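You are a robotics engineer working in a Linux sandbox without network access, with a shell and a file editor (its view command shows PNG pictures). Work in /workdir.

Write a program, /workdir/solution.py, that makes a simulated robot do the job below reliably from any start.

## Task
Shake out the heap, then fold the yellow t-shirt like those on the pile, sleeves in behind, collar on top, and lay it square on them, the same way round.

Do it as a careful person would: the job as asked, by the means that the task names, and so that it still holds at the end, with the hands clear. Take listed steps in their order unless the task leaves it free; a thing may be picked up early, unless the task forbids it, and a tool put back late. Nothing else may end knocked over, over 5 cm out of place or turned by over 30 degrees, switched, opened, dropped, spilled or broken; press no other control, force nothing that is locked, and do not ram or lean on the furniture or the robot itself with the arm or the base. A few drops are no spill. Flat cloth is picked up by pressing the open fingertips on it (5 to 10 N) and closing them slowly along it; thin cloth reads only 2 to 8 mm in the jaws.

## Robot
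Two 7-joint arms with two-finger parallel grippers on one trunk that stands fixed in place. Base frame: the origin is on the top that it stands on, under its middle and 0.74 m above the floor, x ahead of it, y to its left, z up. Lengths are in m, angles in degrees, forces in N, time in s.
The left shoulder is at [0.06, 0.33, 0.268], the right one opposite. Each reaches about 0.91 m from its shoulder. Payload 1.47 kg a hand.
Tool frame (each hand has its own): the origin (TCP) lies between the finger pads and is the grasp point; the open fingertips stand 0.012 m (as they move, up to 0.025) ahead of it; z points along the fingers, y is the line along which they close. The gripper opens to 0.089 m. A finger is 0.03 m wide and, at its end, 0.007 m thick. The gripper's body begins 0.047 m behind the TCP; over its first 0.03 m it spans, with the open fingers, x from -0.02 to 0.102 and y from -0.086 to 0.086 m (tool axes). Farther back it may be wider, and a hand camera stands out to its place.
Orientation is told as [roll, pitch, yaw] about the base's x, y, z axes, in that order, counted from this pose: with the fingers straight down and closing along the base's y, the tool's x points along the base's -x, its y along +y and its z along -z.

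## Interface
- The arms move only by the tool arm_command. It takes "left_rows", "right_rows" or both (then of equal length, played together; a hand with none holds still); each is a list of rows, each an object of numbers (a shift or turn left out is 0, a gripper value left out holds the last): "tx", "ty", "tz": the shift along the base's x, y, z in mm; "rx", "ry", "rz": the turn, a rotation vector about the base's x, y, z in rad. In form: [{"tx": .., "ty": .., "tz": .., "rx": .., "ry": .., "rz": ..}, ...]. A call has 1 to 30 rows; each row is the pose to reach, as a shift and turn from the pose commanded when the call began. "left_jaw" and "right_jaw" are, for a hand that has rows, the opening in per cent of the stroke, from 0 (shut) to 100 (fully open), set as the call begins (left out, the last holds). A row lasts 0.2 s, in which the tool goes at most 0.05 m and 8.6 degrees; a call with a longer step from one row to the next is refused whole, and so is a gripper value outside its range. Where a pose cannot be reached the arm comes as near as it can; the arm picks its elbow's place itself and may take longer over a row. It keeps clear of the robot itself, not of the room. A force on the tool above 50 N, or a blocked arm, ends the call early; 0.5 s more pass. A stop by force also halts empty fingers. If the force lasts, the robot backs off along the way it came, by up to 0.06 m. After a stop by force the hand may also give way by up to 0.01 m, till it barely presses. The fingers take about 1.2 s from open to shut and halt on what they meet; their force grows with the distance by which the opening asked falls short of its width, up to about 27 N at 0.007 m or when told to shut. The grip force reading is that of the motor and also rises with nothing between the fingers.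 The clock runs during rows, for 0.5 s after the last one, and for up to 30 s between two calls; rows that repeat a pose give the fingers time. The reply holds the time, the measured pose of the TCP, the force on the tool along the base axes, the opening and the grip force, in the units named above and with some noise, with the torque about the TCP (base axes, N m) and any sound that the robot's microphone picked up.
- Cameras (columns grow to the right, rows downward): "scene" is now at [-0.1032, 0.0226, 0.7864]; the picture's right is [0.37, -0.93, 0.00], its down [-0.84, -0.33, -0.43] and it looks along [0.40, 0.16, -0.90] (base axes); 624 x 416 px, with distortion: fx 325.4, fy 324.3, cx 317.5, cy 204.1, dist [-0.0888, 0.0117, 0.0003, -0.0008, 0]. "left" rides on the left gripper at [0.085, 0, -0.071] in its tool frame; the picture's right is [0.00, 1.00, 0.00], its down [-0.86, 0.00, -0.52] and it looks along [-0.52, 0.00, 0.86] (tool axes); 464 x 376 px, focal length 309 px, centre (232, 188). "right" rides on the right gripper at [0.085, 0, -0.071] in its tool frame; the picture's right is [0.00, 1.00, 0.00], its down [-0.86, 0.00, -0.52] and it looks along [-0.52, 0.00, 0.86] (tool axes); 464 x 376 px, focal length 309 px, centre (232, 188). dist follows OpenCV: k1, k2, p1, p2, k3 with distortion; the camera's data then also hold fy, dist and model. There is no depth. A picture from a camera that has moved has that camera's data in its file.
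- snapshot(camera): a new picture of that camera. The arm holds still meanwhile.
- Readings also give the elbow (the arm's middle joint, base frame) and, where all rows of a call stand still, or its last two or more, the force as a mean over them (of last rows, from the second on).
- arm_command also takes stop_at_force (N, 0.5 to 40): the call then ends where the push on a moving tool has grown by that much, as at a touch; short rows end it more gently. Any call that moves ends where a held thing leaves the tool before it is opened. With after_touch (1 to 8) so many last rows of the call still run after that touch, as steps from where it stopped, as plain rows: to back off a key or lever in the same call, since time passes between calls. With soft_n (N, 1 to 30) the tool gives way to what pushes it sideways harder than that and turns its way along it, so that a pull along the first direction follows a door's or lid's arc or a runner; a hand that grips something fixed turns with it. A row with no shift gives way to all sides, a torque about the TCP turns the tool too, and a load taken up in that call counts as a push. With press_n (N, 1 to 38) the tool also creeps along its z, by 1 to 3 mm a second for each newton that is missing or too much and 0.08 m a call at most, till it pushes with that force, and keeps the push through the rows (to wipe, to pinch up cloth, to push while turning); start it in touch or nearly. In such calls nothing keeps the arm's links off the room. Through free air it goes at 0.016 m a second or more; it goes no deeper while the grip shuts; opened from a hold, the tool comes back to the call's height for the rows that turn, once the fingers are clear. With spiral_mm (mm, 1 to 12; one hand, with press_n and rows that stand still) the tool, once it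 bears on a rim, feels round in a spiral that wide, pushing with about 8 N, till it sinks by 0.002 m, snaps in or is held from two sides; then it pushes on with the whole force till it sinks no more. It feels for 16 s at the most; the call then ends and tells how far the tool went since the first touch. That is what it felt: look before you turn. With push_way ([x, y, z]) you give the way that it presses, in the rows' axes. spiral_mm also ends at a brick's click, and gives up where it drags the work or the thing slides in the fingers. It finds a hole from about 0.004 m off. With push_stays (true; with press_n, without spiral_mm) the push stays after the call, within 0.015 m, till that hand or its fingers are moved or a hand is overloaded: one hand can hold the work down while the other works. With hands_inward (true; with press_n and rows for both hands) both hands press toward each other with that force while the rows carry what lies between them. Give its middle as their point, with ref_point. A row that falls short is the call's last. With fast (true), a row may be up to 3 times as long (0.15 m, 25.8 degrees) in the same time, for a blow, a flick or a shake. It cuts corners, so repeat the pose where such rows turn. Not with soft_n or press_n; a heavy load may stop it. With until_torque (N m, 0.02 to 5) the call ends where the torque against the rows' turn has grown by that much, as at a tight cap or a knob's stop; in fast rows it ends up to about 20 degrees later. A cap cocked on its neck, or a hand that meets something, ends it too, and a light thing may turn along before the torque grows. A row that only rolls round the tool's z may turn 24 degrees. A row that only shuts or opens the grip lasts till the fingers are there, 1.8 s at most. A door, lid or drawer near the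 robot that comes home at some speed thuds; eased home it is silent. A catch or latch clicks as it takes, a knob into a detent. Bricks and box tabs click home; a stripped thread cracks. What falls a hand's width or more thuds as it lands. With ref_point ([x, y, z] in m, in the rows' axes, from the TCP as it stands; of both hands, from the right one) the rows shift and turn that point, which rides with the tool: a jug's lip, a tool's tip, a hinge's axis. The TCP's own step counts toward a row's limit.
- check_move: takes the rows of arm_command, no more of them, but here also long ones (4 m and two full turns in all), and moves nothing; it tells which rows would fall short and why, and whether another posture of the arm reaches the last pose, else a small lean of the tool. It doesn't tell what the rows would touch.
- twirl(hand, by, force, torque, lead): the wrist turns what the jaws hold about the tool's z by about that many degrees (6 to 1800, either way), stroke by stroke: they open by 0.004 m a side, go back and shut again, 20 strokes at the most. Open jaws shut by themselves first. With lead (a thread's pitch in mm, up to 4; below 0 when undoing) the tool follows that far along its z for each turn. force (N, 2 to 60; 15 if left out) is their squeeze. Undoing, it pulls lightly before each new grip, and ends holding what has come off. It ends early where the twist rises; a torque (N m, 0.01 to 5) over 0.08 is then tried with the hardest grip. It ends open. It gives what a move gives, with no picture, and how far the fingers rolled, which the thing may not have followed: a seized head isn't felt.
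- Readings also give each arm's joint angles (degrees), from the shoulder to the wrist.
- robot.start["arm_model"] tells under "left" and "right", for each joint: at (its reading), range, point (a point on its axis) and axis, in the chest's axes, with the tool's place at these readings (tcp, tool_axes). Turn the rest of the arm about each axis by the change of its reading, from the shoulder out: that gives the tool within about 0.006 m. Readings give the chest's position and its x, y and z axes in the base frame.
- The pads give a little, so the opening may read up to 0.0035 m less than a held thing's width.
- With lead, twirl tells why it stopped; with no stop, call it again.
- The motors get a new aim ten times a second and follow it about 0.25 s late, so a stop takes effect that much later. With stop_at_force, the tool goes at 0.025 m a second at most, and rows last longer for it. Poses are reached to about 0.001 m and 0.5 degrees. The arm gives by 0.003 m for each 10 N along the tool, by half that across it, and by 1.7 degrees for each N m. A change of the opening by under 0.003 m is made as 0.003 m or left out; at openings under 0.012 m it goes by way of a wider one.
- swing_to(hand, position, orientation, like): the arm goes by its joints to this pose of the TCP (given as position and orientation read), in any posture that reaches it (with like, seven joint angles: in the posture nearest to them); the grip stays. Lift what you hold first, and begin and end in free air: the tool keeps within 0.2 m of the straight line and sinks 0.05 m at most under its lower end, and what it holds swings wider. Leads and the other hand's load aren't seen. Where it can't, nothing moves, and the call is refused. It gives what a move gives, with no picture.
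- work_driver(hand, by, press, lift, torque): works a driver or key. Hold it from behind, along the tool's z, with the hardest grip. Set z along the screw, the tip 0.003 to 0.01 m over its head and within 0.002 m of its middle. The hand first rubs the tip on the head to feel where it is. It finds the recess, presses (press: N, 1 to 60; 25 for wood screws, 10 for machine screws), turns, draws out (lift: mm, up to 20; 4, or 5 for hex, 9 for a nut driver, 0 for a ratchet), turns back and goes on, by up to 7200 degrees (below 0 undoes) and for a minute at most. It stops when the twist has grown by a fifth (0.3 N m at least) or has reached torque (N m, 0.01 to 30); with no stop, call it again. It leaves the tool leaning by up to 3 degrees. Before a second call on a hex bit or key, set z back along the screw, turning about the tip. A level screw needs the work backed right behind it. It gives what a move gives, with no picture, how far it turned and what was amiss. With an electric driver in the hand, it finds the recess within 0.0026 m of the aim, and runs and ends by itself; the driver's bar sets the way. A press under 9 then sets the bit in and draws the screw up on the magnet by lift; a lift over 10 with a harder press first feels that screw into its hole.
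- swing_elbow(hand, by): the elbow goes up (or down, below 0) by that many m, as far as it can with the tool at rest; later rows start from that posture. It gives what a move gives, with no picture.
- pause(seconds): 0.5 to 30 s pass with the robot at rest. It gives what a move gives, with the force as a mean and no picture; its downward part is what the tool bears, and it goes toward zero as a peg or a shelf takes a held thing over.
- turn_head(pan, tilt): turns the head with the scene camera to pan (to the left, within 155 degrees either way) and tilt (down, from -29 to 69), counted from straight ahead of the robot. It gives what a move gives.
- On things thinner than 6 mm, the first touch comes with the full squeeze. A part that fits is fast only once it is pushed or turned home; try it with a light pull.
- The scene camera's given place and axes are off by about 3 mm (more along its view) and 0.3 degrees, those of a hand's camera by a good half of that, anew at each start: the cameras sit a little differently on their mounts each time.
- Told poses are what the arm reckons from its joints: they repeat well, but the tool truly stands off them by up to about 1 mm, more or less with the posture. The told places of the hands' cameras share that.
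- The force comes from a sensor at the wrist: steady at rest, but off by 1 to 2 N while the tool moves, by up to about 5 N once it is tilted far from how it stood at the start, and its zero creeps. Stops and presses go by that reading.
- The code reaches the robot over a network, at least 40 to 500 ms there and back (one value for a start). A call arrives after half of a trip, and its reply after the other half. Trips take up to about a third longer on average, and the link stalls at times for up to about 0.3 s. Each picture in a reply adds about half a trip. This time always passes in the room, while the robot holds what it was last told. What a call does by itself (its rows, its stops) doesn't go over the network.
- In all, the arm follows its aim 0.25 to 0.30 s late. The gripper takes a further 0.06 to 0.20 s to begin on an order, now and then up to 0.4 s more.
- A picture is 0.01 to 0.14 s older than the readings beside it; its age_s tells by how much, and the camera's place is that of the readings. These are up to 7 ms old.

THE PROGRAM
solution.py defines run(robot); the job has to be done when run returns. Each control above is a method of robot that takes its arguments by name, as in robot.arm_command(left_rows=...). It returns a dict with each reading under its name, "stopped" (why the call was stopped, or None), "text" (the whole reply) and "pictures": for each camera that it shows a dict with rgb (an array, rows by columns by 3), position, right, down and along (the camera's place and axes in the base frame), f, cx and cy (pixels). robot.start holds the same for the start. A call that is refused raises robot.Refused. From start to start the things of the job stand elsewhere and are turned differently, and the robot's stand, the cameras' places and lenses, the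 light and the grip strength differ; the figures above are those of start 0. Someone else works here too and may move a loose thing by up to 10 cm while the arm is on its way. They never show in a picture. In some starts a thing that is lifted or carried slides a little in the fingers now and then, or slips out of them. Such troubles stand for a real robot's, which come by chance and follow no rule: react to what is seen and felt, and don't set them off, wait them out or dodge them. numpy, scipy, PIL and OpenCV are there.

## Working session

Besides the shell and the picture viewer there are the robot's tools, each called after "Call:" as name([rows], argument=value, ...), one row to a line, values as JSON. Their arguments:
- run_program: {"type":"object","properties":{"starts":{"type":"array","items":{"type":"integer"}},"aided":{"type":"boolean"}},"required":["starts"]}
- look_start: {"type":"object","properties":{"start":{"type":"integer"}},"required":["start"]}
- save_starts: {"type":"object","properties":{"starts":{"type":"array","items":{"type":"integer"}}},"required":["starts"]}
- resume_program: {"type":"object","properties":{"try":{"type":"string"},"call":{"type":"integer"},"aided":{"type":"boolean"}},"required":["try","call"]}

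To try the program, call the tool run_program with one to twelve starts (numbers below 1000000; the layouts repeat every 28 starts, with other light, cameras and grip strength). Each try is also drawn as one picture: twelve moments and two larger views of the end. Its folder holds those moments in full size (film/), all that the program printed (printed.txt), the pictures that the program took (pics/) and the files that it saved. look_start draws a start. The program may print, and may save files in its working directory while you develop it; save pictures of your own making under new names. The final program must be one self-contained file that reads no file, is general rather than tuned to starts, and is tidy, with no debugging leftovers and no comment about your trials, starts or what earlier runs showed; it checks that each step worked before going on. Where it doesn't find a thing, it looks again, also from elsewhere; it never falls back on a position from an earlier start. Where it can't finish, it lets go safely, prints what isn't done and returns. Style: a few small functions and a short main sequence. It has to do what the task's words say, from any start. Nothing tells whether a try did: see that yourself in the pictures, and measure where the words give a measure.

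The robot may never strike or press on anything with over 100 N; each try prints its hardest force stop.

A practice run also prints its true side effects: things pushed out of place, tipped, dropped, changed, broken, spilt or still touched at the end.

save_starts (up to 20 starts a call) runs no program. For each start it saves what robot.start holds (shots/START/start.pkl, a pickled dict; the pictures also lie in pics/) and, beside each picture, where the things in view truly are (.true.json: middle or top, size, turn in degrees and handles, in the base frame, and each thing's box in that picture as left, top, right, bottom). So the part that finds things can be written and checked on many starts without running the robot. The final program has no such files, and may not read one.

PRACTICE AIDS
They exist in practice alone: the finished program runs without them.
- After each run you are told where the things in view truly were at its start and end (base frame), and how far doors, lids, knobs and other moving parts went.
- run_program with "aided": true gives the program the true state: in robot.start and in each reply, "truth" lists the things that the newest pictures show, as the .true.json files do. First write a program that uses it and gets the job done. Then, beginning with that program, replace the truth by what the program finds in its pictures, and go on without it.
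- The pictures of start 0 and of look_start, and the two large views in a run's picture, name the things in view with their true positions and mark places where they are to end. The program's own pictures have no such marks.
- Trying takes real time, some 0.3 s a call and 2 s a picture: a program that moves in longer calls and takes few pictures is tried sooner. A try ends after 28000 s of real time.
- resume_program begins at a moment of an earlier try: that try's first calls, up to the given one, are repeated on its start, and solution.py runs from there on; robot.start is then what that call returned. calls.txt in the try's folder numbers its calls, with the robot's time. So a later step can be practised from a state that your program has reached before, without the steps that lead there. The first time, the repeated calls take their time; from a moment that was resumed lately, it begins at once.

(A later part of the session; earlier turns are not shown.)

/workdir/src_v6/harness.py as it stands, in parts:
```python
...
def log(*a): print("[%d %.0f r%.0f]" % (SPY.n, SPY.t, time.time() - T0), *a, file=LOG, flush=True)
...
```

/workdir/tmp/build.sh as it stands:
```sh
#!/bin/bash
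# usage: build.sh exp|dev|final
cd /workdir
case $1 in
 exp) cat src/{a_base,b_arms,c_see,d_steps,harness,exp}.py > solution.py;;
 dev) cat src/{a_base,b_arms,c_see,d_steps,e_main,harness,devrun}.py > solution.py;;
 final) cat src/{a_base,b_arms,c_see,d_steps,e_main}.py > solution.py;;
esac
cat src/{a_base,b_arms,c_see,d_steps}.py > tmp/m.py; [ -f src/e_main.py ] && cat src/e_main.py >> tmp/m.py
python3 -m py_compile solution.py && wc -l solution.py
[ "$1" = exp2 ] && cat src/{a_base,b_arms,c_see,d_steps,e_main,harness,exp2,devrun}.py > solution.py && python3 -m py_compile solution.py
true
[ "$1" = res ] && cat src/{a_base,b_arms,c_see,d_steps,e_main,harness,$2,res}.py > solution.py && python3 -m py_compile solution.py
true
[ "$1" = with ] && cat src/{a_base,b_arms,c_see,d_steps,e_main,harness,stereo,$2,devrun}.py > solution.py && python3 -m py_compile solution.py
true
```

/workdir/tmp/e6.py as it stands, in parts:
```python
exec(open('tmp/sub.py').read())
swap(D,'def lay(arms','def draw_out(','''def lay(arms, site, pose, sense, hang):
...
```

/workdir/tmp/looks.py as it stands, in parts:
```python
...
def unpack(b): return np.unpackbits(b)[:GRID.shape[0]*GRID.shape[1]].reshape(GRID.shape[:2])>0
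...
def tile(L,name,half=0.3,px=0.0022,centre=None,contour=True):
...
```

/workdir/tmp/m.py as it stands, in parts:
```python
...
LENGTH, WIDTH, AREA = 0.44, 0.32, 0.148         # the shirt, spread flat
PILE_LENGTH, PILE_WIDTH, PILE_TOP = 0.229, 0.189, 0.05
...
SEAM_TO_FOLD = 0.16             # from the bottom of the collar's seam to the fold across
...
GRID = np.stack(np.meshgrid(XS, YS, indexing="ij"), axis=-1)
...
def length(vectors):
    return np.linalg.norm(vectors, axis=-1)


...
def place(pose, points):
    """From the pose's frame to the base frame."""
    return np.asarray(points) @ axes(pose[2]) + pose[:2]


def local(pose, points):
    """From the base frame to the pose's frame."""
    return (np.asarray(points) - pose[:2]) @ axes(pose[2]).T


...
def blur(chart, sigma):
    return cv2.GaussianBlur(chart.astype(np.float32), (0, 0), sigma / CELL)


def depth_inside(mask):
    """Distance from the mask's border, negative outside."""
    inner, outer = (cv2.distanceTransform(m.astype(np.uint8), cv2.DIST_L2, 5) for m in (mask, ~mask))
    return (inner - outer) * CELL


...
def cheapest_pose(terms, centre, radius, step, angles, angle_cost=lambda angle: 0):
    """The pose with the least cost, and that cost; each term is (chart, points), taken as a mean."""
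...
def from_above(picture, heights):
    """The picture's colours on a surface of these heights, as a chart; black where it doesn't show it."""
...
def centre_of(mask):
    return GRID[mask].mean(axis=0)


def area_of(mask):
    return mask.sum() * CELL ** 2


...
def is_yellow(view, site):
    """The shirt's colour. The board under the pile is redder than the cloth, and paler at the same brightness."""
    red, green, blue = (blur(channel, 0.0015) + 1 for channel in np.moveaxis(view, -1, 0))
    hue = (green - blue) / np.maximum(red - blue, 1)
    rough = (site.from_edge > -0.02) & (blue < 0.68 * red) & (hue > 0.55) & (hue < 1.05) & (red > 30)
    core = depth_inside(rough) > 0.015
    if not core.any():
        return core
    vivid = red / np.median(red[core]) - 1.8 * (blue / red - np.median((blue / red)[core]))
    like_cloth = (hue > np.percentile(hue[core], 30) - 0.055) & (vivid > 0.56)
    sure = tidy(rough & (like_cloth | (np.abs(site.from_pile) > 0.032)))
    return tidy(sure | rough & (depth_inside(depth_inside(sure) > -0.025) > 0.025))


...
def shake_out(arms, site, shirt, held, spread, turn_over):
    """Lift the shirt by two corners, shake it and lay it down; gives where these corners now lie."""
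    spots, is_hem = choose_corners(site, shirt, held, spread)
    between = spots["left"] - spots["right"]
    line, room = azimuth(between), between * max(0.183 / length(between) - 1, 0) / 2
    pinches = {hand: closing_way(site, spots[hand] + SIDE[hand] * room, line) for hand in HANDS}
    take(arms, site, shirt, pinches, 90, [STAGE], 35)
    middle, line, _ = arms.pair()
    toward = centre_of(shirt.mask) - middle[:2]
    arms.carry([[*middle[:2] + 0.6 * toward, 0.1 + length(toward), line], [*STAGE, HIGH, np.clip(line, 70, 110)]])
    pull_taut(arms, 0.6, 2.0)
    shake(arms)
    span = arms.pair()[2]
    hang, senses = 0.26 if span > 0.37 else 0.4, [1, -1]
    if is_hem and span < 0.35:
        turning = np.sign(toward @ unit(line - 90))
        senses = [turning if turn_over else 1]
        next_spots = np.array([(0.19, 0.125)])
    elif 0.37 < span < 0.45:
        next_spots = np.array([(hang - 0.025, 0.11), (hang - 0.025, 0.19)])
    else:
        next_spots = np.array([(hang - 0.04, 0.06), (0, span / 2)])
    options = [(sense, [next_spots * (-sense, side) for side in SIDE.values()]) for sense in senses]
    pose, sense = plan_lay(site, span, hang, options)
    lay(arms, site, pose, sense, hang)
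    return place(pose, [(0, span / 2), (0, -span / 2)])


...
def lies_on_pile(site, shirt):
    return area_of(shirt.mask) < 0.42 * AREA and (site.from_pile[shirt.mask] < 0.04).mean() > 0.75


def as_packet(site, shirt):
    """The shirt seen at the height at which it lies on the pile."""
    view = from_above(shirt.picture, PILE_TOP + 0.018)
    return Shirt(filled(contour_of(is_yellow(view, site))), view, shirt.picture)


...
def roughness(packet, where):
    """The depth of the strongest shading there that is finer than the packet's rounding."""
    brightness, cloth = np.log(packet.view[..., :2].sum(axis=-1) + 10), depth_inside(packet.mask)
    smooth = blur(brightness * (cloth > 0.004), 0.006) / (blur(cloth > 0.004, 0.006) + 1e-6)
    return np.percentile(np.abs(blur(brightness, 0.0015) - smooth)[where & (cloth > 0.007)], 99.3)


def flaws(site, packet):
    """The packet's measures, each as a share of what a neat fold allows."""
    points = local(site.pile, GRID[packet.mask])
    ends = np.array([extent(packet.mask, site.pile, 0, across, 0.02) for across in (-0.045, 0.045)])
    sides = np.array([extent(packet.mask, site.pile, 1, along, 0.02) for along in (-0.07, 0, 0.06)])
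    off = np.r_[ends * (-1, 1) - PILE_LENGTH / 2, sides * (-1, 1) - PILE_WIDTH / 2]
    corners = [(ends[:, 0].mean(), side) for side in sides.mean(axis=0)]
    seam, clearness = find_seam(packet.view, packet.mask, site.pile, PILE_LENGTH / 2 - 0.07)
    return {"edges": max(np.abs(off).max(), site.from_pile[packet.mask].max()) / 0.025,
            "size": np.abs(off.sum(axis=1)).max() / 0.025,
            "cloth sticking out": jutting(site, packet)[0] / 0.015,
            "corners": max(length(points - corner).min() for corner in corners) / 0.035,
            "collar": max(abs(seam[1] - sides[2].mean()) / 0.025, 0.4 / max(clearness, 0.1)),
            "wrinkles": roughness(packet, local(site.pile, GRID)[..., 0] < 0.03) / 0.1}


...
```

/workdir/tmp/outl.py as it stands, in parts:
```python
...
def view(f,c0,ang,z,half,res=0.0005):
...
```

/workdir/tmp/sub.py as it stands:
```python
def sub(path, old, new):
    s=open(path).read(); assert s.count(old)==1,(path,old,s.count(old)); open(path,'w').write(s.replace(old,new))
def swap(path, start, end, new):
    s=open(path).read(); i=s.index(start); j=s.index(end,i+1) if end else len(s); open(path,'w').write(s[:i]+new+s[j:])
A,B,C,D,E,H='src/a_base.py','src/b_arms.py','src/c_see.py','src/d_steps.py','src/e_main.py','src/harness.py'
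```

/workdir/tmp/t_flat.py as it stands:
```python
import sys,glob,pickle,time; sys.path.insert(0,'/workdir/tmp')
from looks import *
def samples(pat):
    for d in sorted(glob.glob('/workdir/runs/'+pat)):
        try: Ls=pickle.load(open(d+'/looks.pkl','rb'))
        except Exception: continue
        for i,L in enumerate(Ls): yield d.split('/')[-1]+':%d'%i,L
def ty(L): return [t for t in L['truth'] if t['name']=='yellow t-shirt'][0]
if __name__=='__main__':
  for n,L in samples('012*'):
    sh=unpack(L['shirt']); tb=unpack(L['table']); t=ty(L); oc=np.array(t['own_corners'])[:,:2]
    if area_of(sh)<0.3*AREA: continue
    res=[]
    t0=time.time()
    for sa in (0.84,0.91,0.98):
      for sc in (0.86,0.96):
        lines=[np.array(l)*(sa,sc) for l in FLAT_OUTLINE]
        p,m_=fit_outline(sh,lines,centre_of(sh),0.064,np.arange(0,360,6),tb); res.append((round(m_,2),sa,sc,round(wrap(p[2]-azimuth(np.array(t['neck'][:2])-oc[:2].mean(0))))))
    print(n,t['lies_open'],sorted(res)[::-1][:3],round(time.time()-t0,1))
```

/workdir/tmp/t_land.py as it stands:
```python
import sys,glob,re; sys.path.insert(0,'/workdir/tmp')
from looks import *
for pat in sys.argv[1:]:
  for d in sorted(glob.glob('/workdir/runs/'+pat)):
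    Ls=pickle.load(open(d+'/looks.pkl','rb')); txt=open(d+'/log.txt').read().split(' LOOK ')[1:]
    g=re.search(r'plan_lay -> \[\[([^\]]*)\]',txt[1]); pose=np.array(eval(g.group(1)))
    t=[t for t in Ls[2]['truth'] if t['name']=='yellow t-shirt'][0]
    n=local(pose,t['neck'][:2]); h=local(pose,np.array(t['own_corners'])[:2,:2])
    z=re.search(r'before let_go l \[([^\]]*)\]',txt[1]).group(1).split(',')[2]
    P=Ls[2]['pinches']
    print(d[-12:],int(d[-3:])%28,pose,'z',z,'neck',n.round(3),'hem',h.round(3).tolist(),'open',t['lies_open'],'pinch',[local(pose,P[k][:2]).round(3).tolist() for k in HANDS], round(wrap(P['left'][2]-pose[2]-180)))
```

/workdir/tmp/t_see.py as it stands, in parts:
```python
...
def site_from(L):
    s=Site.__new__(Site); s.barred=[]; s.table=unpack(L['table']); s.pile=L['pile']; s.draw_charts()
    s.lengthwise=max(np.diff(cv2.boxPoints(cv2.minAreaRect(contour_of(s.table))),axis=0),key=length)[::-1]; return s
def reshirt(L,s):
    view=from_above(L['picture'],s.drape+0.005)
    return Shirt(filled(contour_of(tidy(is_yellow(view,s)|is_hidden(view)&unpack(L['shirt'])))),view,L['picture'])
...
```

View /workdir/tmp/a.png

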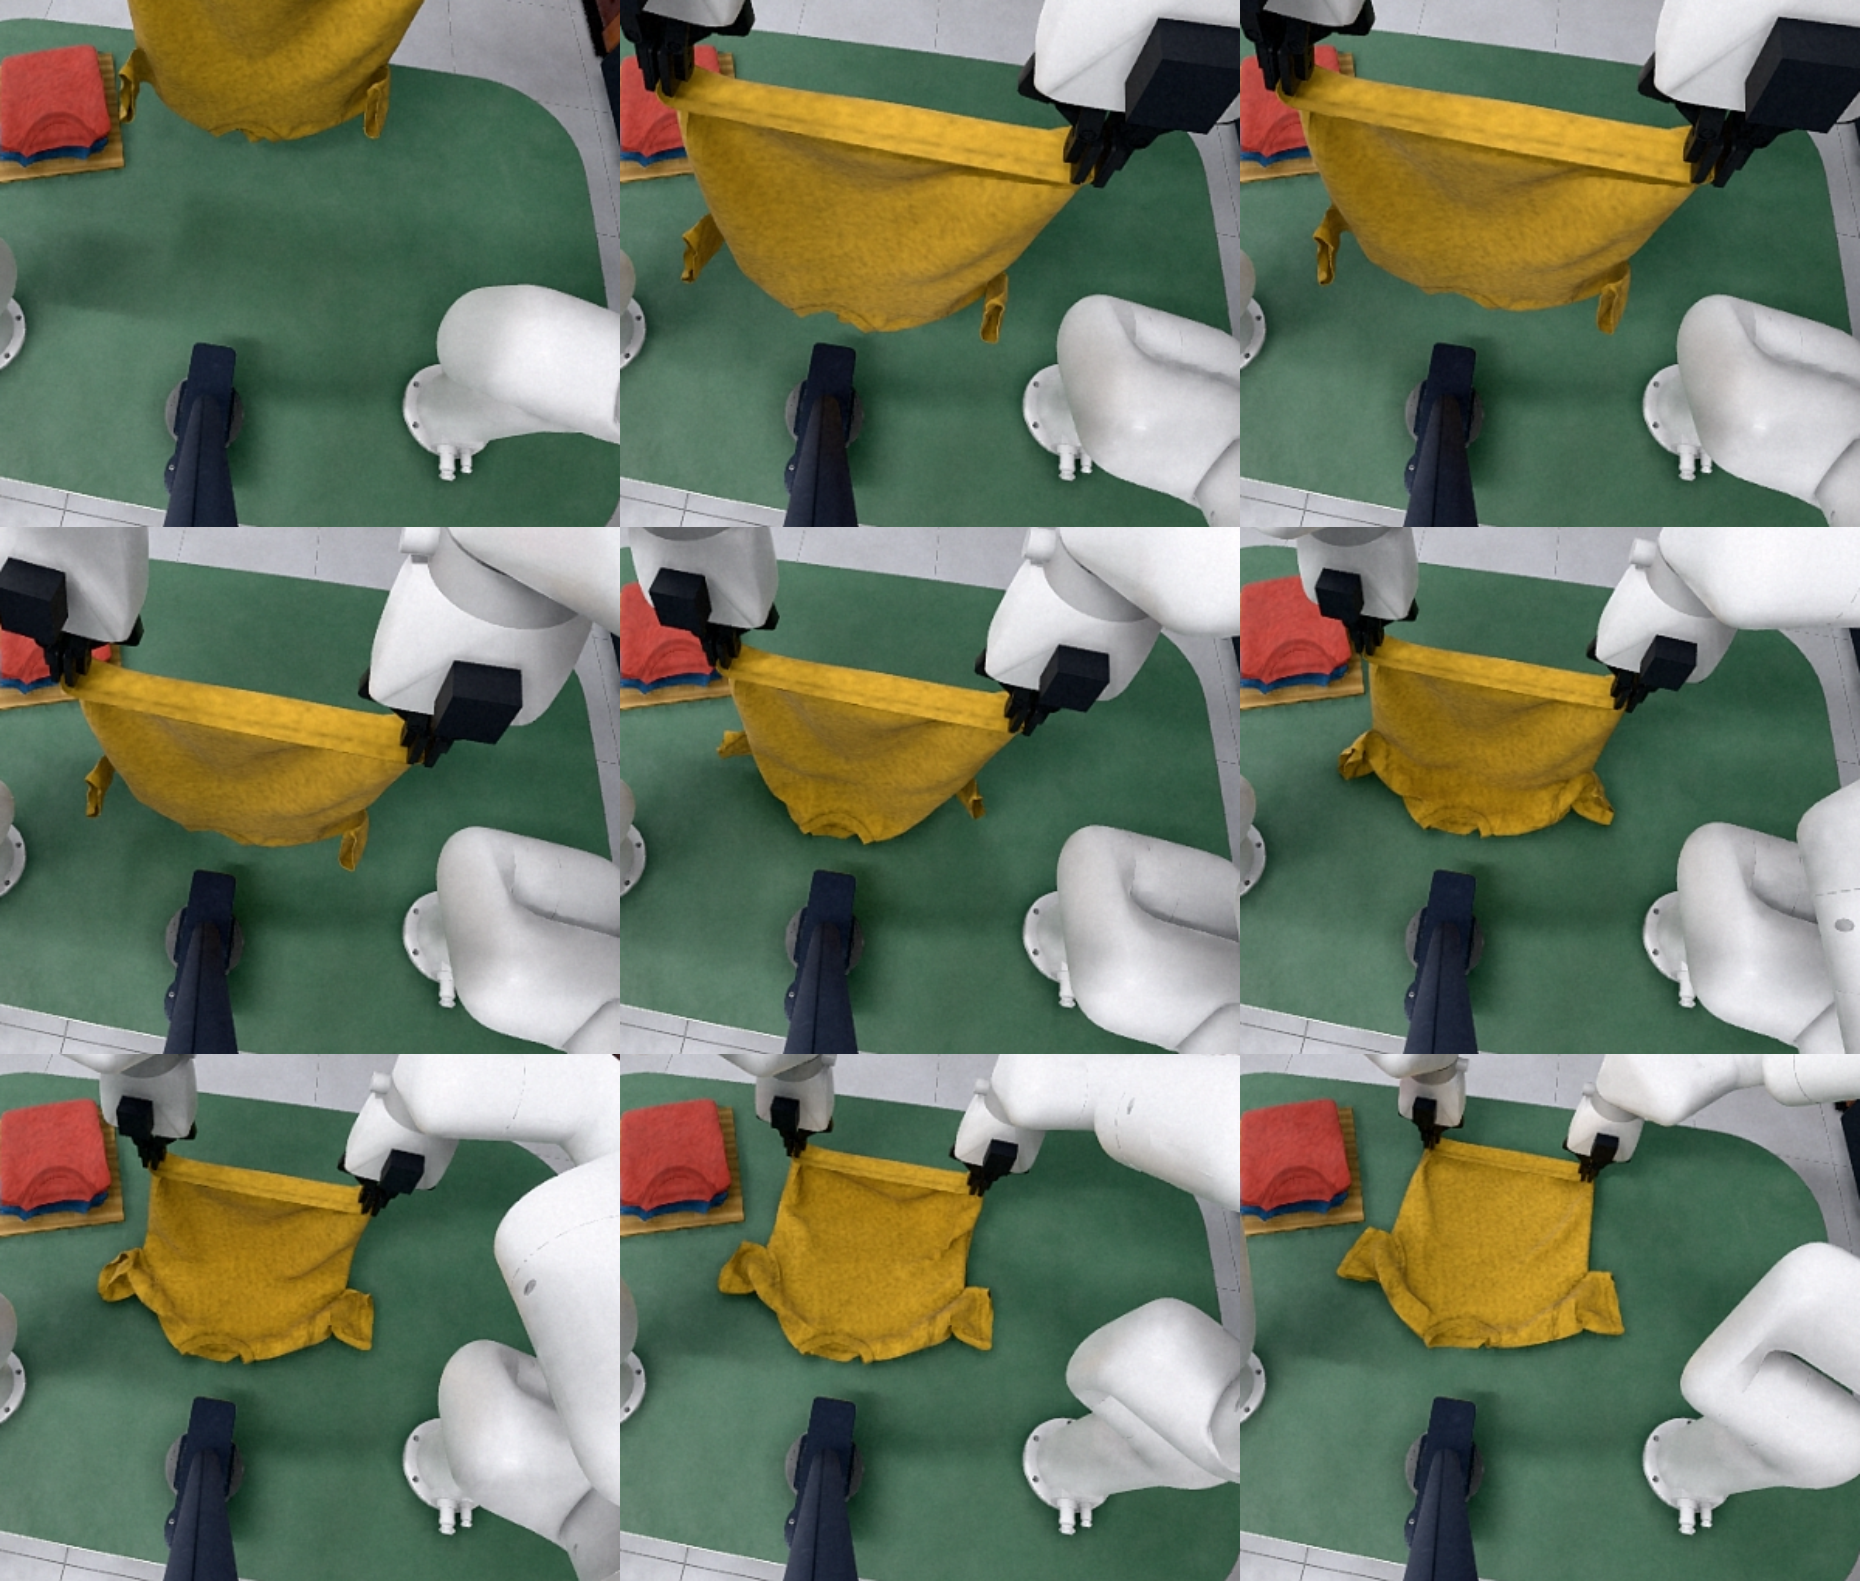

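```bash
cd /workdir; python3 - <<'E'
exec(open('tmp/sub.py').read())
sub(D,"np.array([(0.19, 0.125)])","np.array([(0.165 - 0.025 * senses[0] * turning, 0.125)])")
E
bash tmp/build.sh dev; python3 tmp/t_land.py '036_start410' '035_start382' '035_start378' '036_start406' '036_start402'
for s in 424 433 426; do sed -n '/LOOK 2/,$p' runs/037_start$s/log.txt | grep -E "find_flat|find_half|TAKE|closed|find_seam|fit_outline|jutting" | cut -c1-200; echo; done
python3 - <<'E'
import sys,glob; sys.path.insert(0,'/workdir/tmp')
from t_see import *
rows=[]
for k in (424,433,426):
    Ls=pickle.load(open('/workdir/runs/037_start%d/looks.pkl'%k,'rb'))
    s=site_from(Ls[4]); sh=reshirt(Ls[4],s); p=as_packet(s,sh); L=dict(Ls[4],shirt=np.packbits(p.mask))
    rows.append(np.hstack([tile(Ls[2],str(k),half=0.26,px=0.001,contour=False),tile(Ls[3],str(k),half=0.26,px=0.001,contour=False),tile(L,str(k),half=0.26,px=0.001)]))
cv2.imwrite('/workdir/tmp/a.png',np.vstack(rows))
E
```

```text
1140 solution.py
036_start410 18 [ 0.5   0.07 10.  ] z  0.07 neck [-0.325  0.016] hem [[-0.013, -0.149], [-0.021, 0.134]] open 0.8 pinch [[-0.131, 0.14], [-0.099, -0.139]] 6
035_start382 18 [ 0.5   0.07 10.  ] z  0.07 neck [-0.333  0.039] hem [[-0.02, -0.146], [-0.019, 0.133]] open 0.78 pinch [[-0.127, 0.152], [-0.115, -0.131]] 2
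035_start378 14 [  0.5  -0.1 -15. ] z  0.053 neck [-0.286  0.055] hem [[0.014, -0.155], [-0.045, 0.139]] open 0.71 pinch [[-0.055, 0.158], [-0.104, -0.107]] -10
036_start406 14 [  0.51  -0.09 -15.  ] z  0.07 neck [-0.314  0.048] hem [[-0.002, -0.177], [-0.022, 0.119]] open 0.79 pinch [[-0.092, 0.149], [-0.128, -0.126]] -8
036_start402 10 [0.47 0.04 5.  ] z  0.07 neck [-0.325  0.003] hem [[-0.016, -0.146], [-0.019, 0.131]] open 0.82 pinch [[-0.114, 0.132], [-0.121, -0.145]] -2
[66 126 r1117] fit_outline -> [[0.338, 0.021, 187.0], 0.76]
[66 126 r1117] find_seam -> [[0.132, -0.015], 0.804]
[66 126 r1117] fit_outline -> [[0.325, 0.021, 187.0], 0.567]
[66 126 r1117] find_seam -> [[0.123, 0.002], 0.777]
[66 126 r1118] fit_outline -> [[0.308, 0.019, 186.0], 0.531]
[66 126 r1118] find_seam -> [[0.113, -0.032], 0.182]
[66 126 r1118] find_flat -> [[0.366, 0.025, 187.0], False]
[66 126 r1118] TAKE {'left': [0.349, 0.161, 187.0], 'right': [0.382, -0.11, 187.0]} 50.0
[75 148 r1329] closed {'left': (0.0, np.float64(0.002)), 'right': (0.0039, np.float64(0.003))}
[80 164 r1604] closed {'left': (0.0048, np.float64(0.002))}
[94 188 r1849] fit_outline -> [[0.502, 0.171, 112.5], 0.904]
[94 188 r1850] find_seam -> [[0.044, -0.006], 0.975]
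[94 188 r1850] find_seam -> [[0.047, 0.024], 0.334]
[97 196 r1865] fit_outline -> [[0.398, -0.182, 140.0], 0.754]
[97 196 r1865] find_seam -> [[0.152, -0.007], 0.847]
[97 196 r1865] find_half -> [0.4, -0.179, 140.0]
[97 196 r1865] find_flat -> [None, False]
[100 201 r1876] fit_outline -> [[0.499, 0.177, 112.0], 0.882]
[100 201 r1876] find_seam -> [[0.045, 0.003], 1.0]
[100 201 r1876] find_seam -> [[0.048, 0.031], 0.336]
[100 201 r1876] TAKE {'left': [0.314, 0.006, 230.0], 'right': [0.446, -0.105, 230.0]} 112.0
[109 221 r2056] closed {'left': (0.0064, np.float64(0.003)), 'right': (0.0039, np.float64(0.004))}
[133 275 r2564] jutting -> [0.001, [0.581, 0.224, 382.0]]
[133 275 r2564] find_seam -> [[0.067, -0.024], 0.841]
[133 275 r2564] jutting -> [0.001, [0.581, 0.224, 382.0]]

[65 143 r1200] fit_outline -> [[0.314, 0.084, 200.0], 0.724]
[65 143 r1200] find_seam -> [[0.128, 0.004], 0.784]
[65 143 r1200] fit_outline -> [[0.299, 0.079, 200.5], 0.571]
[65 143 r1200] find_seam -> [[0.111, -0.006], 0.751]
[65 143 r1200] fit_outline -> [[0.286, 0.071, 201.0], 0.558]
[65 143 r1200] find_seam -> [[0.122, -0.017], 0.069]
[65 143 r1200] find_flat -> [[0.344, 0.095, 200.0], False]
[65 143 r1201] TAKE {'left': [0.295, 0.229, 200.0], 'right': [0.392, -0.038, 200.0]} 55.0
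[74 167 r1382] closed {'left': (0.0037, np.float64(0.002)), 'right': (0.0044, np.float64(0.003))}
[88 195 r1637] fit_outline -> [[0.482, 0.18, 138.5], 0.913]
[88 195 r1637] find_seam -> [[0.043, -0.004], 0.968]
[88 195 r1637] find_seam -> [[0.075, -0.002], 0.316]
[91 203 r1651] fit_outline -> [[0.36, -0.128, 146.5], 0.771]
[91 203 r1651] find_seam -> [[0.169, 0.006], 0.85]
[91 203 r1651] find_half -> [0.358, -0.131, 146.5]
[91 203 r1651] find_flat -> [None, False]
[94 207 r1661] fit_outline -> [[0.482, 0.181, 138.0], 0.917]
[94 207 r1661] find_seam -> [[0.044, 0.017], 1.0]
[94 207 r1661] find_seam -> [[0.041, 0.038], 0.321]
[94 207 r1661] TAKE {'left': [0.158, -0.103, 236.5], 'right': [0.302, -0.198, 236.5]} 138.0
[103 227 r1803] closed {'left': (0.007, np.float64(0.003)), 'right': (0.0052, np.float64(0.005))}
[129 284 r2335] jutting -> [0.005, [0.491, 0.3, 408.0]]
[129 284 r2335] find_seam -> [[0.056, 0.008], 0.845]
[129 284 r2335] jutting -> [0.005, [0.491, 0.3, 408.0]]

[64 135 r1051] fit_outline -> [[0.347, 0.037, 191.0], 0.729]
[64 135 r1051] find_seam -> [[0.129, 0.006], 0.85]
[64 135 r1052] fit_outline -> [[0.359, 0.044, 185.5], 0.58]
[64 135 r1052] find_seam -> [[0.14, 0.022], 0.844]
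[64 135 r1052] fit_outline -> [[0.324, 0.028, 194.5], 0.472]
[64 135 r1052] find_seam -> [[0.121, -0.016], 0.604]
[64 135 r1052] find_flat -> [[0.377, 0.043, 191.0], False]
[64 135 r1052] TAKE {'left': [0.35, 0.182, 191.0], 'right': [0.403, -0.091, 191.0]} 50.0
[73 157 r1209] closed {'left': (0.004, np.float64(0.001)), 'right': (0.0036, np.float64(0.002))}
[87 183 r1439] fit_outline -> [[0.567, 0.195, 127.0], 0.883]
[87 183 r1439] find_seam -> [[0.045, -0.005], 0.984]
[87 183 r1439] find_seam -> [[0.012, 0.014], 0.385]
[90 191 r1452] fit_outline -> [[0.43, -0.115, 142.0], 0.881]
[90 191 r1452] find_seam -> [[0.164, 0.007], 0.889]
[90 191 r1452] find_half -> [0.428, -0.117, 142.0]
[90 191 r1452] find_flat -> [None, False]
[93 195 r1461] fit_outline -> [[0.569, 0.196, 127.0], 0.916]
[93 195 r1461] find_seam -> [[0.043, 0.009], 1.0]
[93 195 r1461] find_seam -> [[0.039, 0.025], 0.342]
[93 195 r1461] TAKE {'left': [0.229, -0.072, 232.0], 'right': [0.366, -0.179, 232.0]} 127.0
[102 215 r1640] closed {'left': (0.0064, np.float64(0.003)), 'right': (0.0068, np.float64(0.003))}
[128 271 r2165] jutting -> [0.006, [0.456, 0.189, 217.0]]
[128 271 r2165] find_seam -> [[0.054, -0.002], 0.741]
[128 271 r2165] jutting -> [0.006, [0.456, 0.189, 217.0]]
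```

View /workdir/tmp/a.png

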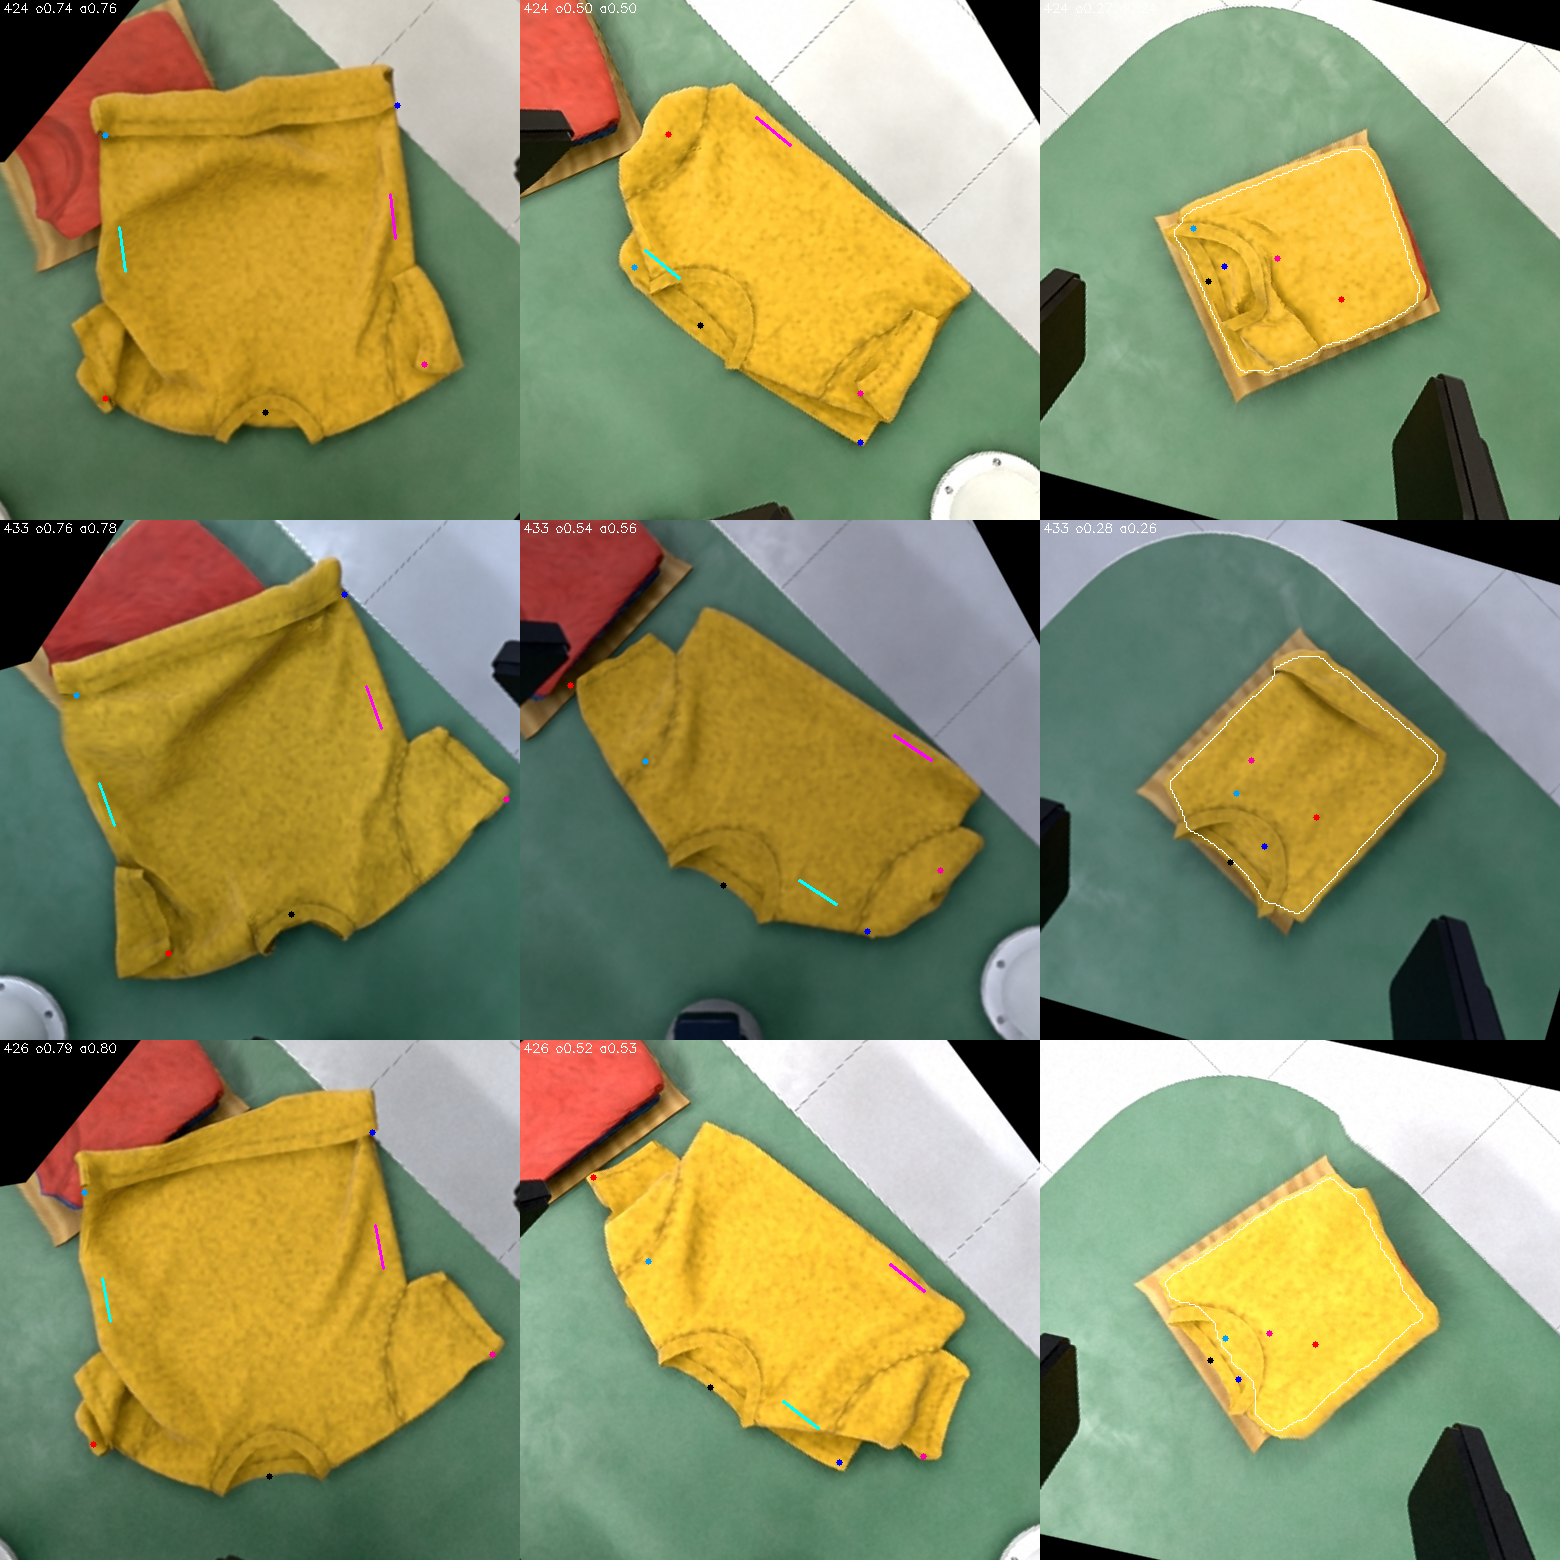

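```bash
cd /workdir; cat tmp/t_flaw.py; python3 - <<'E'
import sys,glob; sys.path.insert(0,'/workdir/tmp')
from t_see import *
for d in sorted(glob.glob('/workdir/runs/03[567]_start*')):
    Ls=pickle.load(open(d+'/looks.pkl','rb'))
    k=[i for i,L in enumerate(Ls) if area_of(unpack(L['shirt']))<0.42*AREA and i>2 and (length(centre_of(unpack(L['shirt']))-L['pile'][:2])<0.06)]
    if not k: continue
    L=Ls[k[0]]; s=site_from(L); v=from_above(L['picture'],0.068)
    r,g,b=(blur(c,0.0015)+1 for c in np.moveaxis(v,-1,0)); hue=(g-b)/np.maximum(r-b,1)
    p=local(s.pile,GRID); core=(abs(p[...,0]+0.02)<0.07)&(abs(p[...,1])<0.07); col=(abs(p[...,0]-0.085)<0.012)&(abs(p[...,1])<0.05)
    rough=(b<0.68*r)&(hue>0.55)&(hue<1.05)&(r>30); viv=r/np.median(r[core])-1.8*(b/r-np.median((b/r)[core]))
    board=rough&(b/r>np.median((b/r)[core])+0.1)&(s.from_pile>-0.005); board=depth_inside(board)>0.002
    P=lambda a,m:np.percentile(a[m],[10,30,50,90]).round(2) if m.any() else None
    print(d[-3:],'R',int(np.median(r[core])),'hue core',P(hue,core),'collar',P(hue,col),'board',P(hue,board),'| b/r',np.median((b/r)[core]).round(2),P(b/r,col),P(b/r,board))
E
```

```text
import sys; sys.path.insert(0,'/workdir/tmp')
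from t_see import *
R=[]
for pat in sys.argv[1:]:
  for d in sorted(glob.glob('/workdir/runs/'+pat)):
    try: Ls=pickle.load(open(d+'/looks.pkl','rb'))
    except Exception: continue
    got=[]
    for i,L in enumerate(Ls):
        if i<3: continue
        s=site_from(L); sh=reshirt(L,s)
        if lies_on_pile(s,sh): got.append((i,L,s,sh))
    for i,L,s,sh in got[:1]+got[1:][-1:]:
            p=as_packet(s,sh); f=flaws(s,p); px=0.0017; N=160; a=(np.arange(N)-N/2)*px
            v=from_above_pts(L['picture'],0.068,place(s.pile,np.stack(np.meshgrid(-a,-a,indexing='ij'),-1))); v=v*200/np.percentile(v[60:110,60:110,0],60)
            im=np.ascontiguousarray(v.clip(0,255).astype(np.uint8)[...,::-1])
            P=lambda q:np.rint((N/2-np.asarray(q)/px)[...,::-1]).astype(np.int32)
            cv2.polylines(im,[P(np.array([(1,1),(1,-1),(-1,-1),(-1,1)])*(PILE_LENGTH/2,PILE_WIDTH/2))],True,(255,255,255),1)
            k=max(f,key=f.get)
            cv2.putText(im,'%s:%d %s %.2f'%(d[-3:],i,k[:5],f[k]),(2,10),0,0.42,(255,255,255),1); cv2.putText(im,' '.join('%.0f'%(v*100) for v in f.values()),(2,N-3),0,0.4,(255,255,255),1); R.append((f[k],im))
R.sort(key=lambda r:r[0]); ims=[r[1] for r in R]; W=11; ims+=[ims[0]*0]*(-len(ims)%W)
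cv2.imwrite('/workdir/tmp/a.png',np.vstack([np.hstack(ims[i:i+W]) for i in range(0,len(ims),W)]))
365 R 217 hue core [0.75 0.75 0.75 0.76] collar [0.75 0.75 0.75 0.76] board [0.64 0.66 0.69 0.72] | b/r 0.25 [0.24 0.25 0.26 0.27] [0.43 0.46 0.48 0.56]
367 R 202 hue core [0.72 0.72 0.72 0.73] collar [0.72 0.72 0.73 0.73] board [0.6  0.61 0.62 0.66] | b/r 0.2 [0.16 0.18 0.19 0.21] [0.4  0.46 0.49 0.53]
369 R 212 hue core [0.71 0.72 0.72 0.72] collar [0.71 0.72 0.72 0.72] board [0.59 0.6  0.61 0.64] | b/r 0.21 [0.19 0.21 0.21 0.22] [0.41 0.48 0.5  0.54]
370 R 208 hue core [0.76 0.76 0.76 0.77] collar [0.76 0.76 0.77 0.77] board [0.66 0.68 0.7  0.73] | b/r 0.23 [0.22 0.23 0.24 0.26] [0.42 0.46 0.48 0.55]
372 R 226 hue core [0.71 0.71 0.71 0.72] collar [0.7  0.71 0.71 0.72] board [0.64 0.67 0.69 0.71] | b/r 0.19 [0.16 0.17 0.18 0.22] [0.36 0.41 0.49 0.67]
373 R 193 hue core [0.74 0.74 0.74 0.75] collar [0.74 0.74 0.74 0.75] board [0.63 0.64 0.65 0.68] | b/r 0.2 [0.19 0.2  0.21 0.23] [0.42 0.46 0.49 0.55]
378 R 217 hue core [0.74 0.74 0.74 0.75] collar [0.74 0.75 0.75 0.76] board [0.63 0.65 0.68 0.72] | b/r 0.26 [0.22 0.24 0.25 0.28] [0.42 0.46 0.49 0.56]
379 R 200 hue core [0.72 0.72 0.73 0.73] collar [0.72 0.72 0.73 0.73] board [0.61 0.62 0.64 0.73] | b/r 0.26 [0.22 0.24 0.25 0.26] [0.43 0.45 0.48 0.55]
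380 R 200 hue core [0.68 0.68 0.68 0.69] collar [0.67 0.67 0.68 0.69] board [0.57 0.59 0.59 0.63] | b/r 0.2 [0.2  0.21 0.22 0.26] [0.41 0.45 0.47 0.52]
382 R 209 hue core [0.73 0.73 0.73 0.74] collar [0.73 0.73 0.73 0.74] board [0.63 0.64 0.66 0.7 ] | b/r 0.21 [0.19 0.21 0.22 0.24] [0.39 0.43 0.46 0.53]
383 R 204 hue core [0.68 0.68 0.69 0.69] collar [0.68 0.69 0.69 0.7 ] board [0.56 0.57 0.58 0.61] | b/r 0.22 [0.2  0.22 0.23 0.24] [0.43 0.45 0.48 0.54]
391 R 176 hue core [0.71 0.71 0.72 0.72] collar [0.71 0.71 0.72 0.72] board [0.61 0.63 0.65 0.69] | b/r 0.18 [0.17 0.18 0.19 0.21] [0.36 0.39 0.42 0.5 ]
395 R 193 hue core [0.7  0.71 0.71 0.71] collar [0.7  0.71 0.71 0.71] board [0.63 0.66 0.69 0.73] | b/r 0.15 [0.12 0.14 0.14 0.15] [0.29 0.35 0.38 0.48]
398 R 215 hue core [0.7  0.7  0.7  0.71] collar [0.69 0.7  0.7  0.7 ] board [0.58 0.59 0.6  0.66] | b/r 0.16 [0.13 0.15 0.16 0.17] [0.35 0.38 0.41 0.49]
400 R 180 hue core [0.7  0.71 0.71 0.71] collar [0.71 0.71 0.71 0.72] board [0.64 0.7  0.73 0.89] | b/r 0.15 [0.13 0.14 0.15 0.17] [0.32 0.36 0.39 0.63]
401 R 195 hue core [0.7  0.7  0.7  0.71] collar [0.7  0.7  0.7  0.71] board [0.59 0.61 0.62 0.68] | b/r 0.16 [0.13 0.15 0.16 0.17] [0.35 0.39 0.43 0.5 ]
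402 R 233 hue core [0.72 0.72 0.72 0.73] collar [0.72 0.73 0.73 0.73] board [0.6  0.62 0.63 0.67] | b/r 0.26 [0.23 0.24 0.25 0.26] [0.43 0.46 0.48 0.55]
405 R 241 hue core [0.7  0.7  0.71 0.71] collar [0.7  0.71 0.71 0.71] board [0.59 0.61 0.62 0.66] | b/r 0.24 [0.21 0.23 0.23 0.25] [0.41 0.46 0.49 0.56]
406 R 167 hue core [0.73 0.73 0.73 0.74] collar [0.73 0.73 0.73 0.74] board [0.63 0.64 0.66 0.72] | b/r 0.18 [0.16 0.18 0.19 0.2 ] [0.36 0.39 0.43 0.52]
408 R 205 hue core [0.71 0.71 0.72 0.72] collar [0.71 0.72 0.72 0.72] board [0.63 0.64 0.65 0.69] | b/r 0.21 [0.2  0.21 0.22 0.23] [0.39 0.42 0.45 0.52]
410 R 236 hue core [0.74 0.74 0.74 0.75] collar [0.74 0.74 0.74 0.75] board [0.63 0.65 0.67 0.71] | b/r 0.22 [0.21 0.22 0.23 0.25] [0.43 0.46 0.48 0.54]
411 R 215 hue core [0.67 0.67 0.67 0.68] collar [0.67 0.67 0.67 0.68] board [0.56 0.57 0.59 0.64] | b/r 0.18 [0.17 0.18 0.19 0.2 ] [0.36 0.41 0.46 0.51]
420 R 191 hue core [0.74 0.74 0.74 0.75] collar [0.74 0.74 0.74 0.75] board [0.63 0.65 0.66 0.72] | b/r 0.21 [0.16 0.19 0.2  0.21] [0.42 0.45 0.48 0.55]
421 R 195 hue core [0.72 0.72 0.72 0.73] collar [0.72 0.72 0.72 0.73] board [0.62 0.64 0.66 0.7 ] | b/r 0.22 [0.17 0.19 0.2  0.22] [0.39 0.45 0.48 0.54]
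423 R 174 hue core [0.75 0.75 0.75 0.76] collar [0.75 0.75 0.75 0.76] board [0.66 0.69 0.7  0.72] | b/r 0.21 [0.17 0.19 0.2  0.21] [0.39 0.42 0.45 0.53]
424 R 253 hue core [0.71 0.71 0.72 0.73] collar [0.7  0.71 0.71 0.72] board [0.62 0.65 0.67 0.91] | b/r 0.24 [0.15 0.18 0.2  0.25] [0.37 0.42 0.45 0.56]
426 R 255 hue core [0.81 0.83 0.85 0.89] collar [0.73 0.77 0.79 0.85] board [0.58 0.6  0.63 0.8 ] | b/r 0.28 [0.23 0.26 0.27 0.29] [0.44 0.47 0.49 0.55]
430 R 234 hue core [0.65 0.65 0.66 0.67] collar [0.67 0.68 0.68 0.69] board [0.57 0.59 0.6  0.68] | b/r 0.31 [0.22 0.24 0.25 0.3 ] [0.44 0.46 0.48 0.55]
433 R 188 hue core [0.72 0.73 0.73 0.73] collar [0.72 0.73 0.73 0.74] board [0.59 0.61 0.62 0.67] | b/r 0.23 [0.21 0.23 0.24 0.26] [0.41 0.46 0.5  0.57]
434 R 193 hue core [0.71 0.71 0.71 0.72] collar [0.71 0.71 0.72 0.72] board [0.59 0.61 0.64 0.68] | b/r 0.21 [0.18 0.2  0.2  0.22] [0.38 0.42 0.45 0.54]
438 R 224 hue core [0.75 0.75 0.75 0.76] collar [0.74 0.75 0.75 0.75] board [0.67 0.69 0.71 0.74] | b/r 0.23 [0.22 0.23 0.24 0.25] [0.4  0.43 0.45 0.52]
439 R 210 hue core [0.7  0.7  0.7  0.71] collar [0.7  0.71 0.71 0.71] board [0.6  0.61 0.62 0.67] | b/r 0.18 [0.17 0.18 0.18 0.2 ] [0.35 0.4  0.45 0.53]
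442 R 225 hue core [0.72 0.73 0.73 0.73] collar [0.73 0.73 0.73 0.74] board [0.62 0.65 0.67 0.74] | b/r 0.24 [0.23 0.24 0.25 0.26] [0.43 0.46 0.47 0.52]
446 R 237 hue core [0.71 0.72 0.72 0.72] collar [0.72 0.72 0.73 0.73] board [0.62 0.64 0.68 0.74] | b/r 0.22 [0.19 0.2  0.21 0.22] [0.39 0.43 0.47 0.53]
```

```bash
cd /workdir; python3 - <<'E'
exec(open('tmp/sub.py').read())
sub(C,"(hue > np.percentile(hue[core], 30) - 0.055)","(hue > min(np.percentile(hue[core], 30), 0.76) - 0.055)")
sub(D,"""    return {"edges": max(""","""    off_collar = length((local(site.pile, GRID) - seam - (0.07, 0)) / (0.085, 0.078)) > 1
    return {"edges": max(""")
sub(D,"roughness(packet, local(site.pile, GRID)[..., 0] < 0.03) / 0.1}","roughness(packet, off_collar) / 0.1}")
E
bash tmp/build.sh dev; python3 tmp/t_flaw.py '03[4-7]_start*'
```

```text
1141 solution.py
```

View /workdir/tmp/a.png

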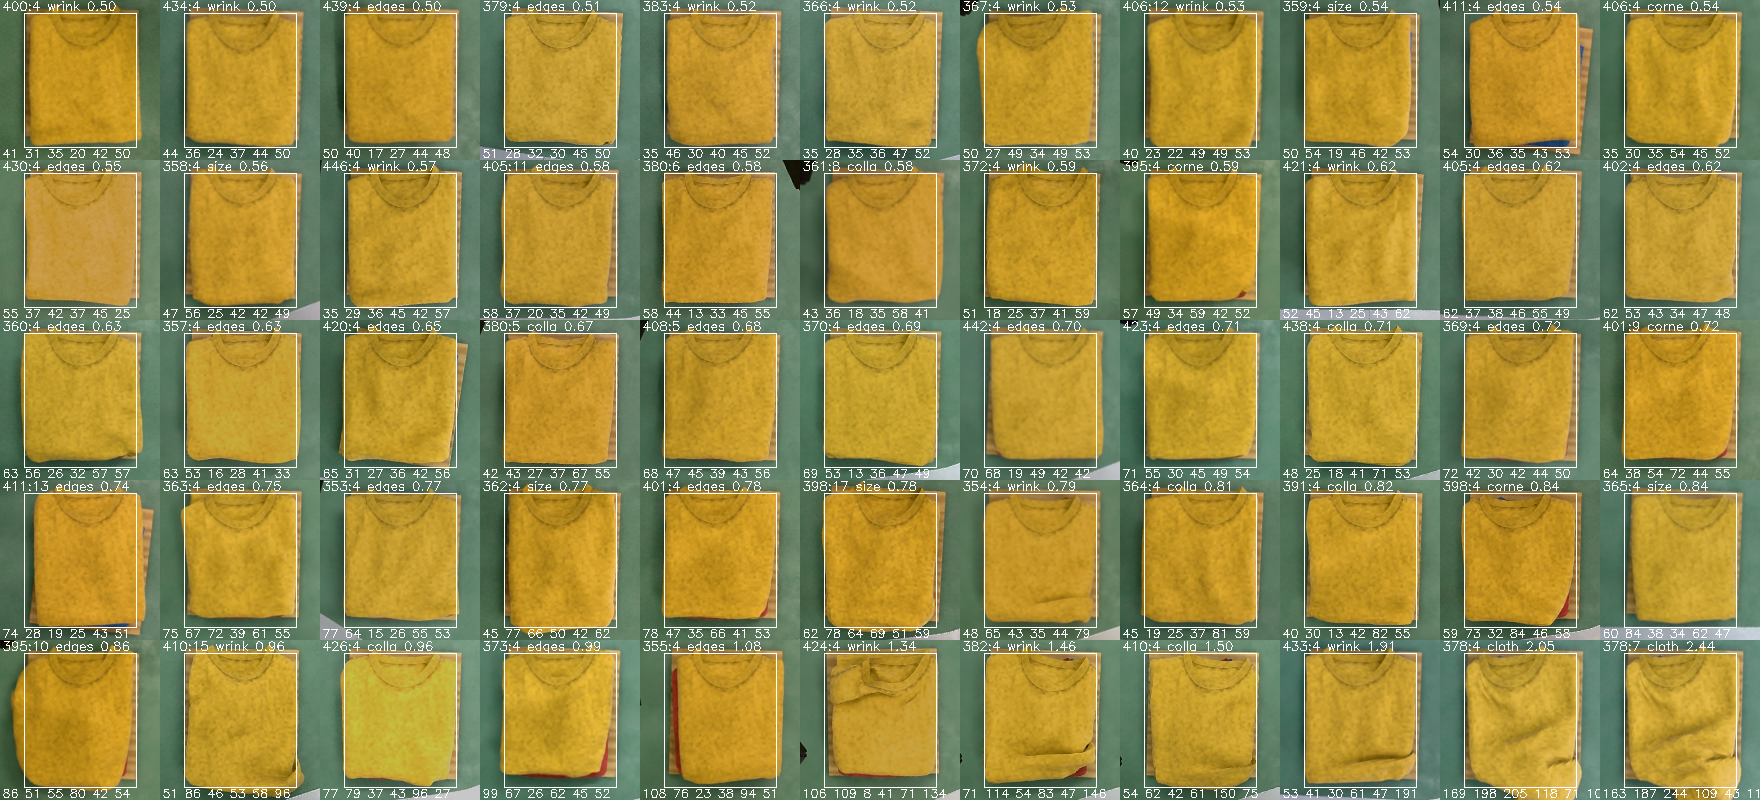

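```bash
cd /workdir; cat > tmp/t_seam.py <<'E'
import sys; sys.path.insert(0,'/workdir/tmp')
from t_see import *
import m
def raw(view, mask, pose, along):
    brightness = np.log(view.sum(axis=-1) + 10)
    dark = np.clip((blur(brightness, 0.005) - blur(brightness, 0.0012)) / 0.03, -1, 1) * (depth_inside(mask) > 0.005)
    turns = np.radians(np.linspace(-70, 70, 29))
    return min((cheapest_pose([(-dark, np.c_[depth * (1 - np.cos(turns)), width * np.sin(turns)])],
                                    place(pose, (along, 0)), 0.036, 0.0015, pose[2] + np.arange(-16, 17, 4))
                      for depth, width in ((0.063, 0.057), (0.052, 0.06), (0.07, 0.05))), key=lambda fit: fit[1])
E1={'packet':[], 'half':[]}
for d in sorted(glob.glob('/workdir/runs/03[4-7]_start*')):
    Ls=pickle.load(open(d+'/looks.pkl','rb')); txt=open(d+'/log.txt').read().split(' LOOK ')[1:]
    import re
    for i,(L,T) in enumerate(zip(Ls,txt)):
        if i<3 or i>5: continue
        s=site_from(L); sh=reshirt(L,s); t=[t for t in L['truth'] if t['name']=='yellow t-shirt'][0]
        g=re.search(r'find_half -> \[([^\]]*)\]',T)
        if lies_on_pile(s,sh): p=as_packet(s,sh); pose=s.pile; seam,c=raw(p.view,p.mask,pose,PILE_LENGTH/2-0.07); k='packet'
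        elif g: pose=np.array(eval(g.group(1))); seam,c=raw(sh.view,sh.mask,pose,SEAM_TO_FOLD); k='half'
        else: continue
        n=local(pose,t['neck'][:2]); E1[k].append([local(pose,place(seam,(a,0)))[1]-n[1] for a in (0,0.02,0.04,0.05,0.06)]+[n[1], n[0]-local(pose,seam[:2])[0], n[0]-local(pose,place(seam,(0.05,0)))[0]])
for k,v in E1.items(): v=np.array(v); print(k,len(v),'mean',v.mean(0).round(4),'sd',v.std(0).round(4),'max',abs(v).max(0).round(4))
E
python3 tmp/t_seam.py
```

```text
packet 46 mean [ 0.0036  0.0027  0.0018  0.0013  0.0008 -0.005   0.0573  0.0078] sd [0.0091 0.0065 0.0041 0.0031 0.0026 0.0104 0.0044 0.0042] max [0.0202 0.0147 0.0095 0.0081 0.0075 0.0298 0.0667 0.0168]
half 47 mean [ 0.005   0.0035  0.0019  0.0011  0.0003 -0.0051  0.0586  0.009 ] sd [0.0063 0.0049 0.0037 0.0034 0.0033 0.0076 0.0038 0.0037] max [0.0177 0.0132 0.0091 0.0081 0.0081 0.0244 0.0685 0.0185]
```

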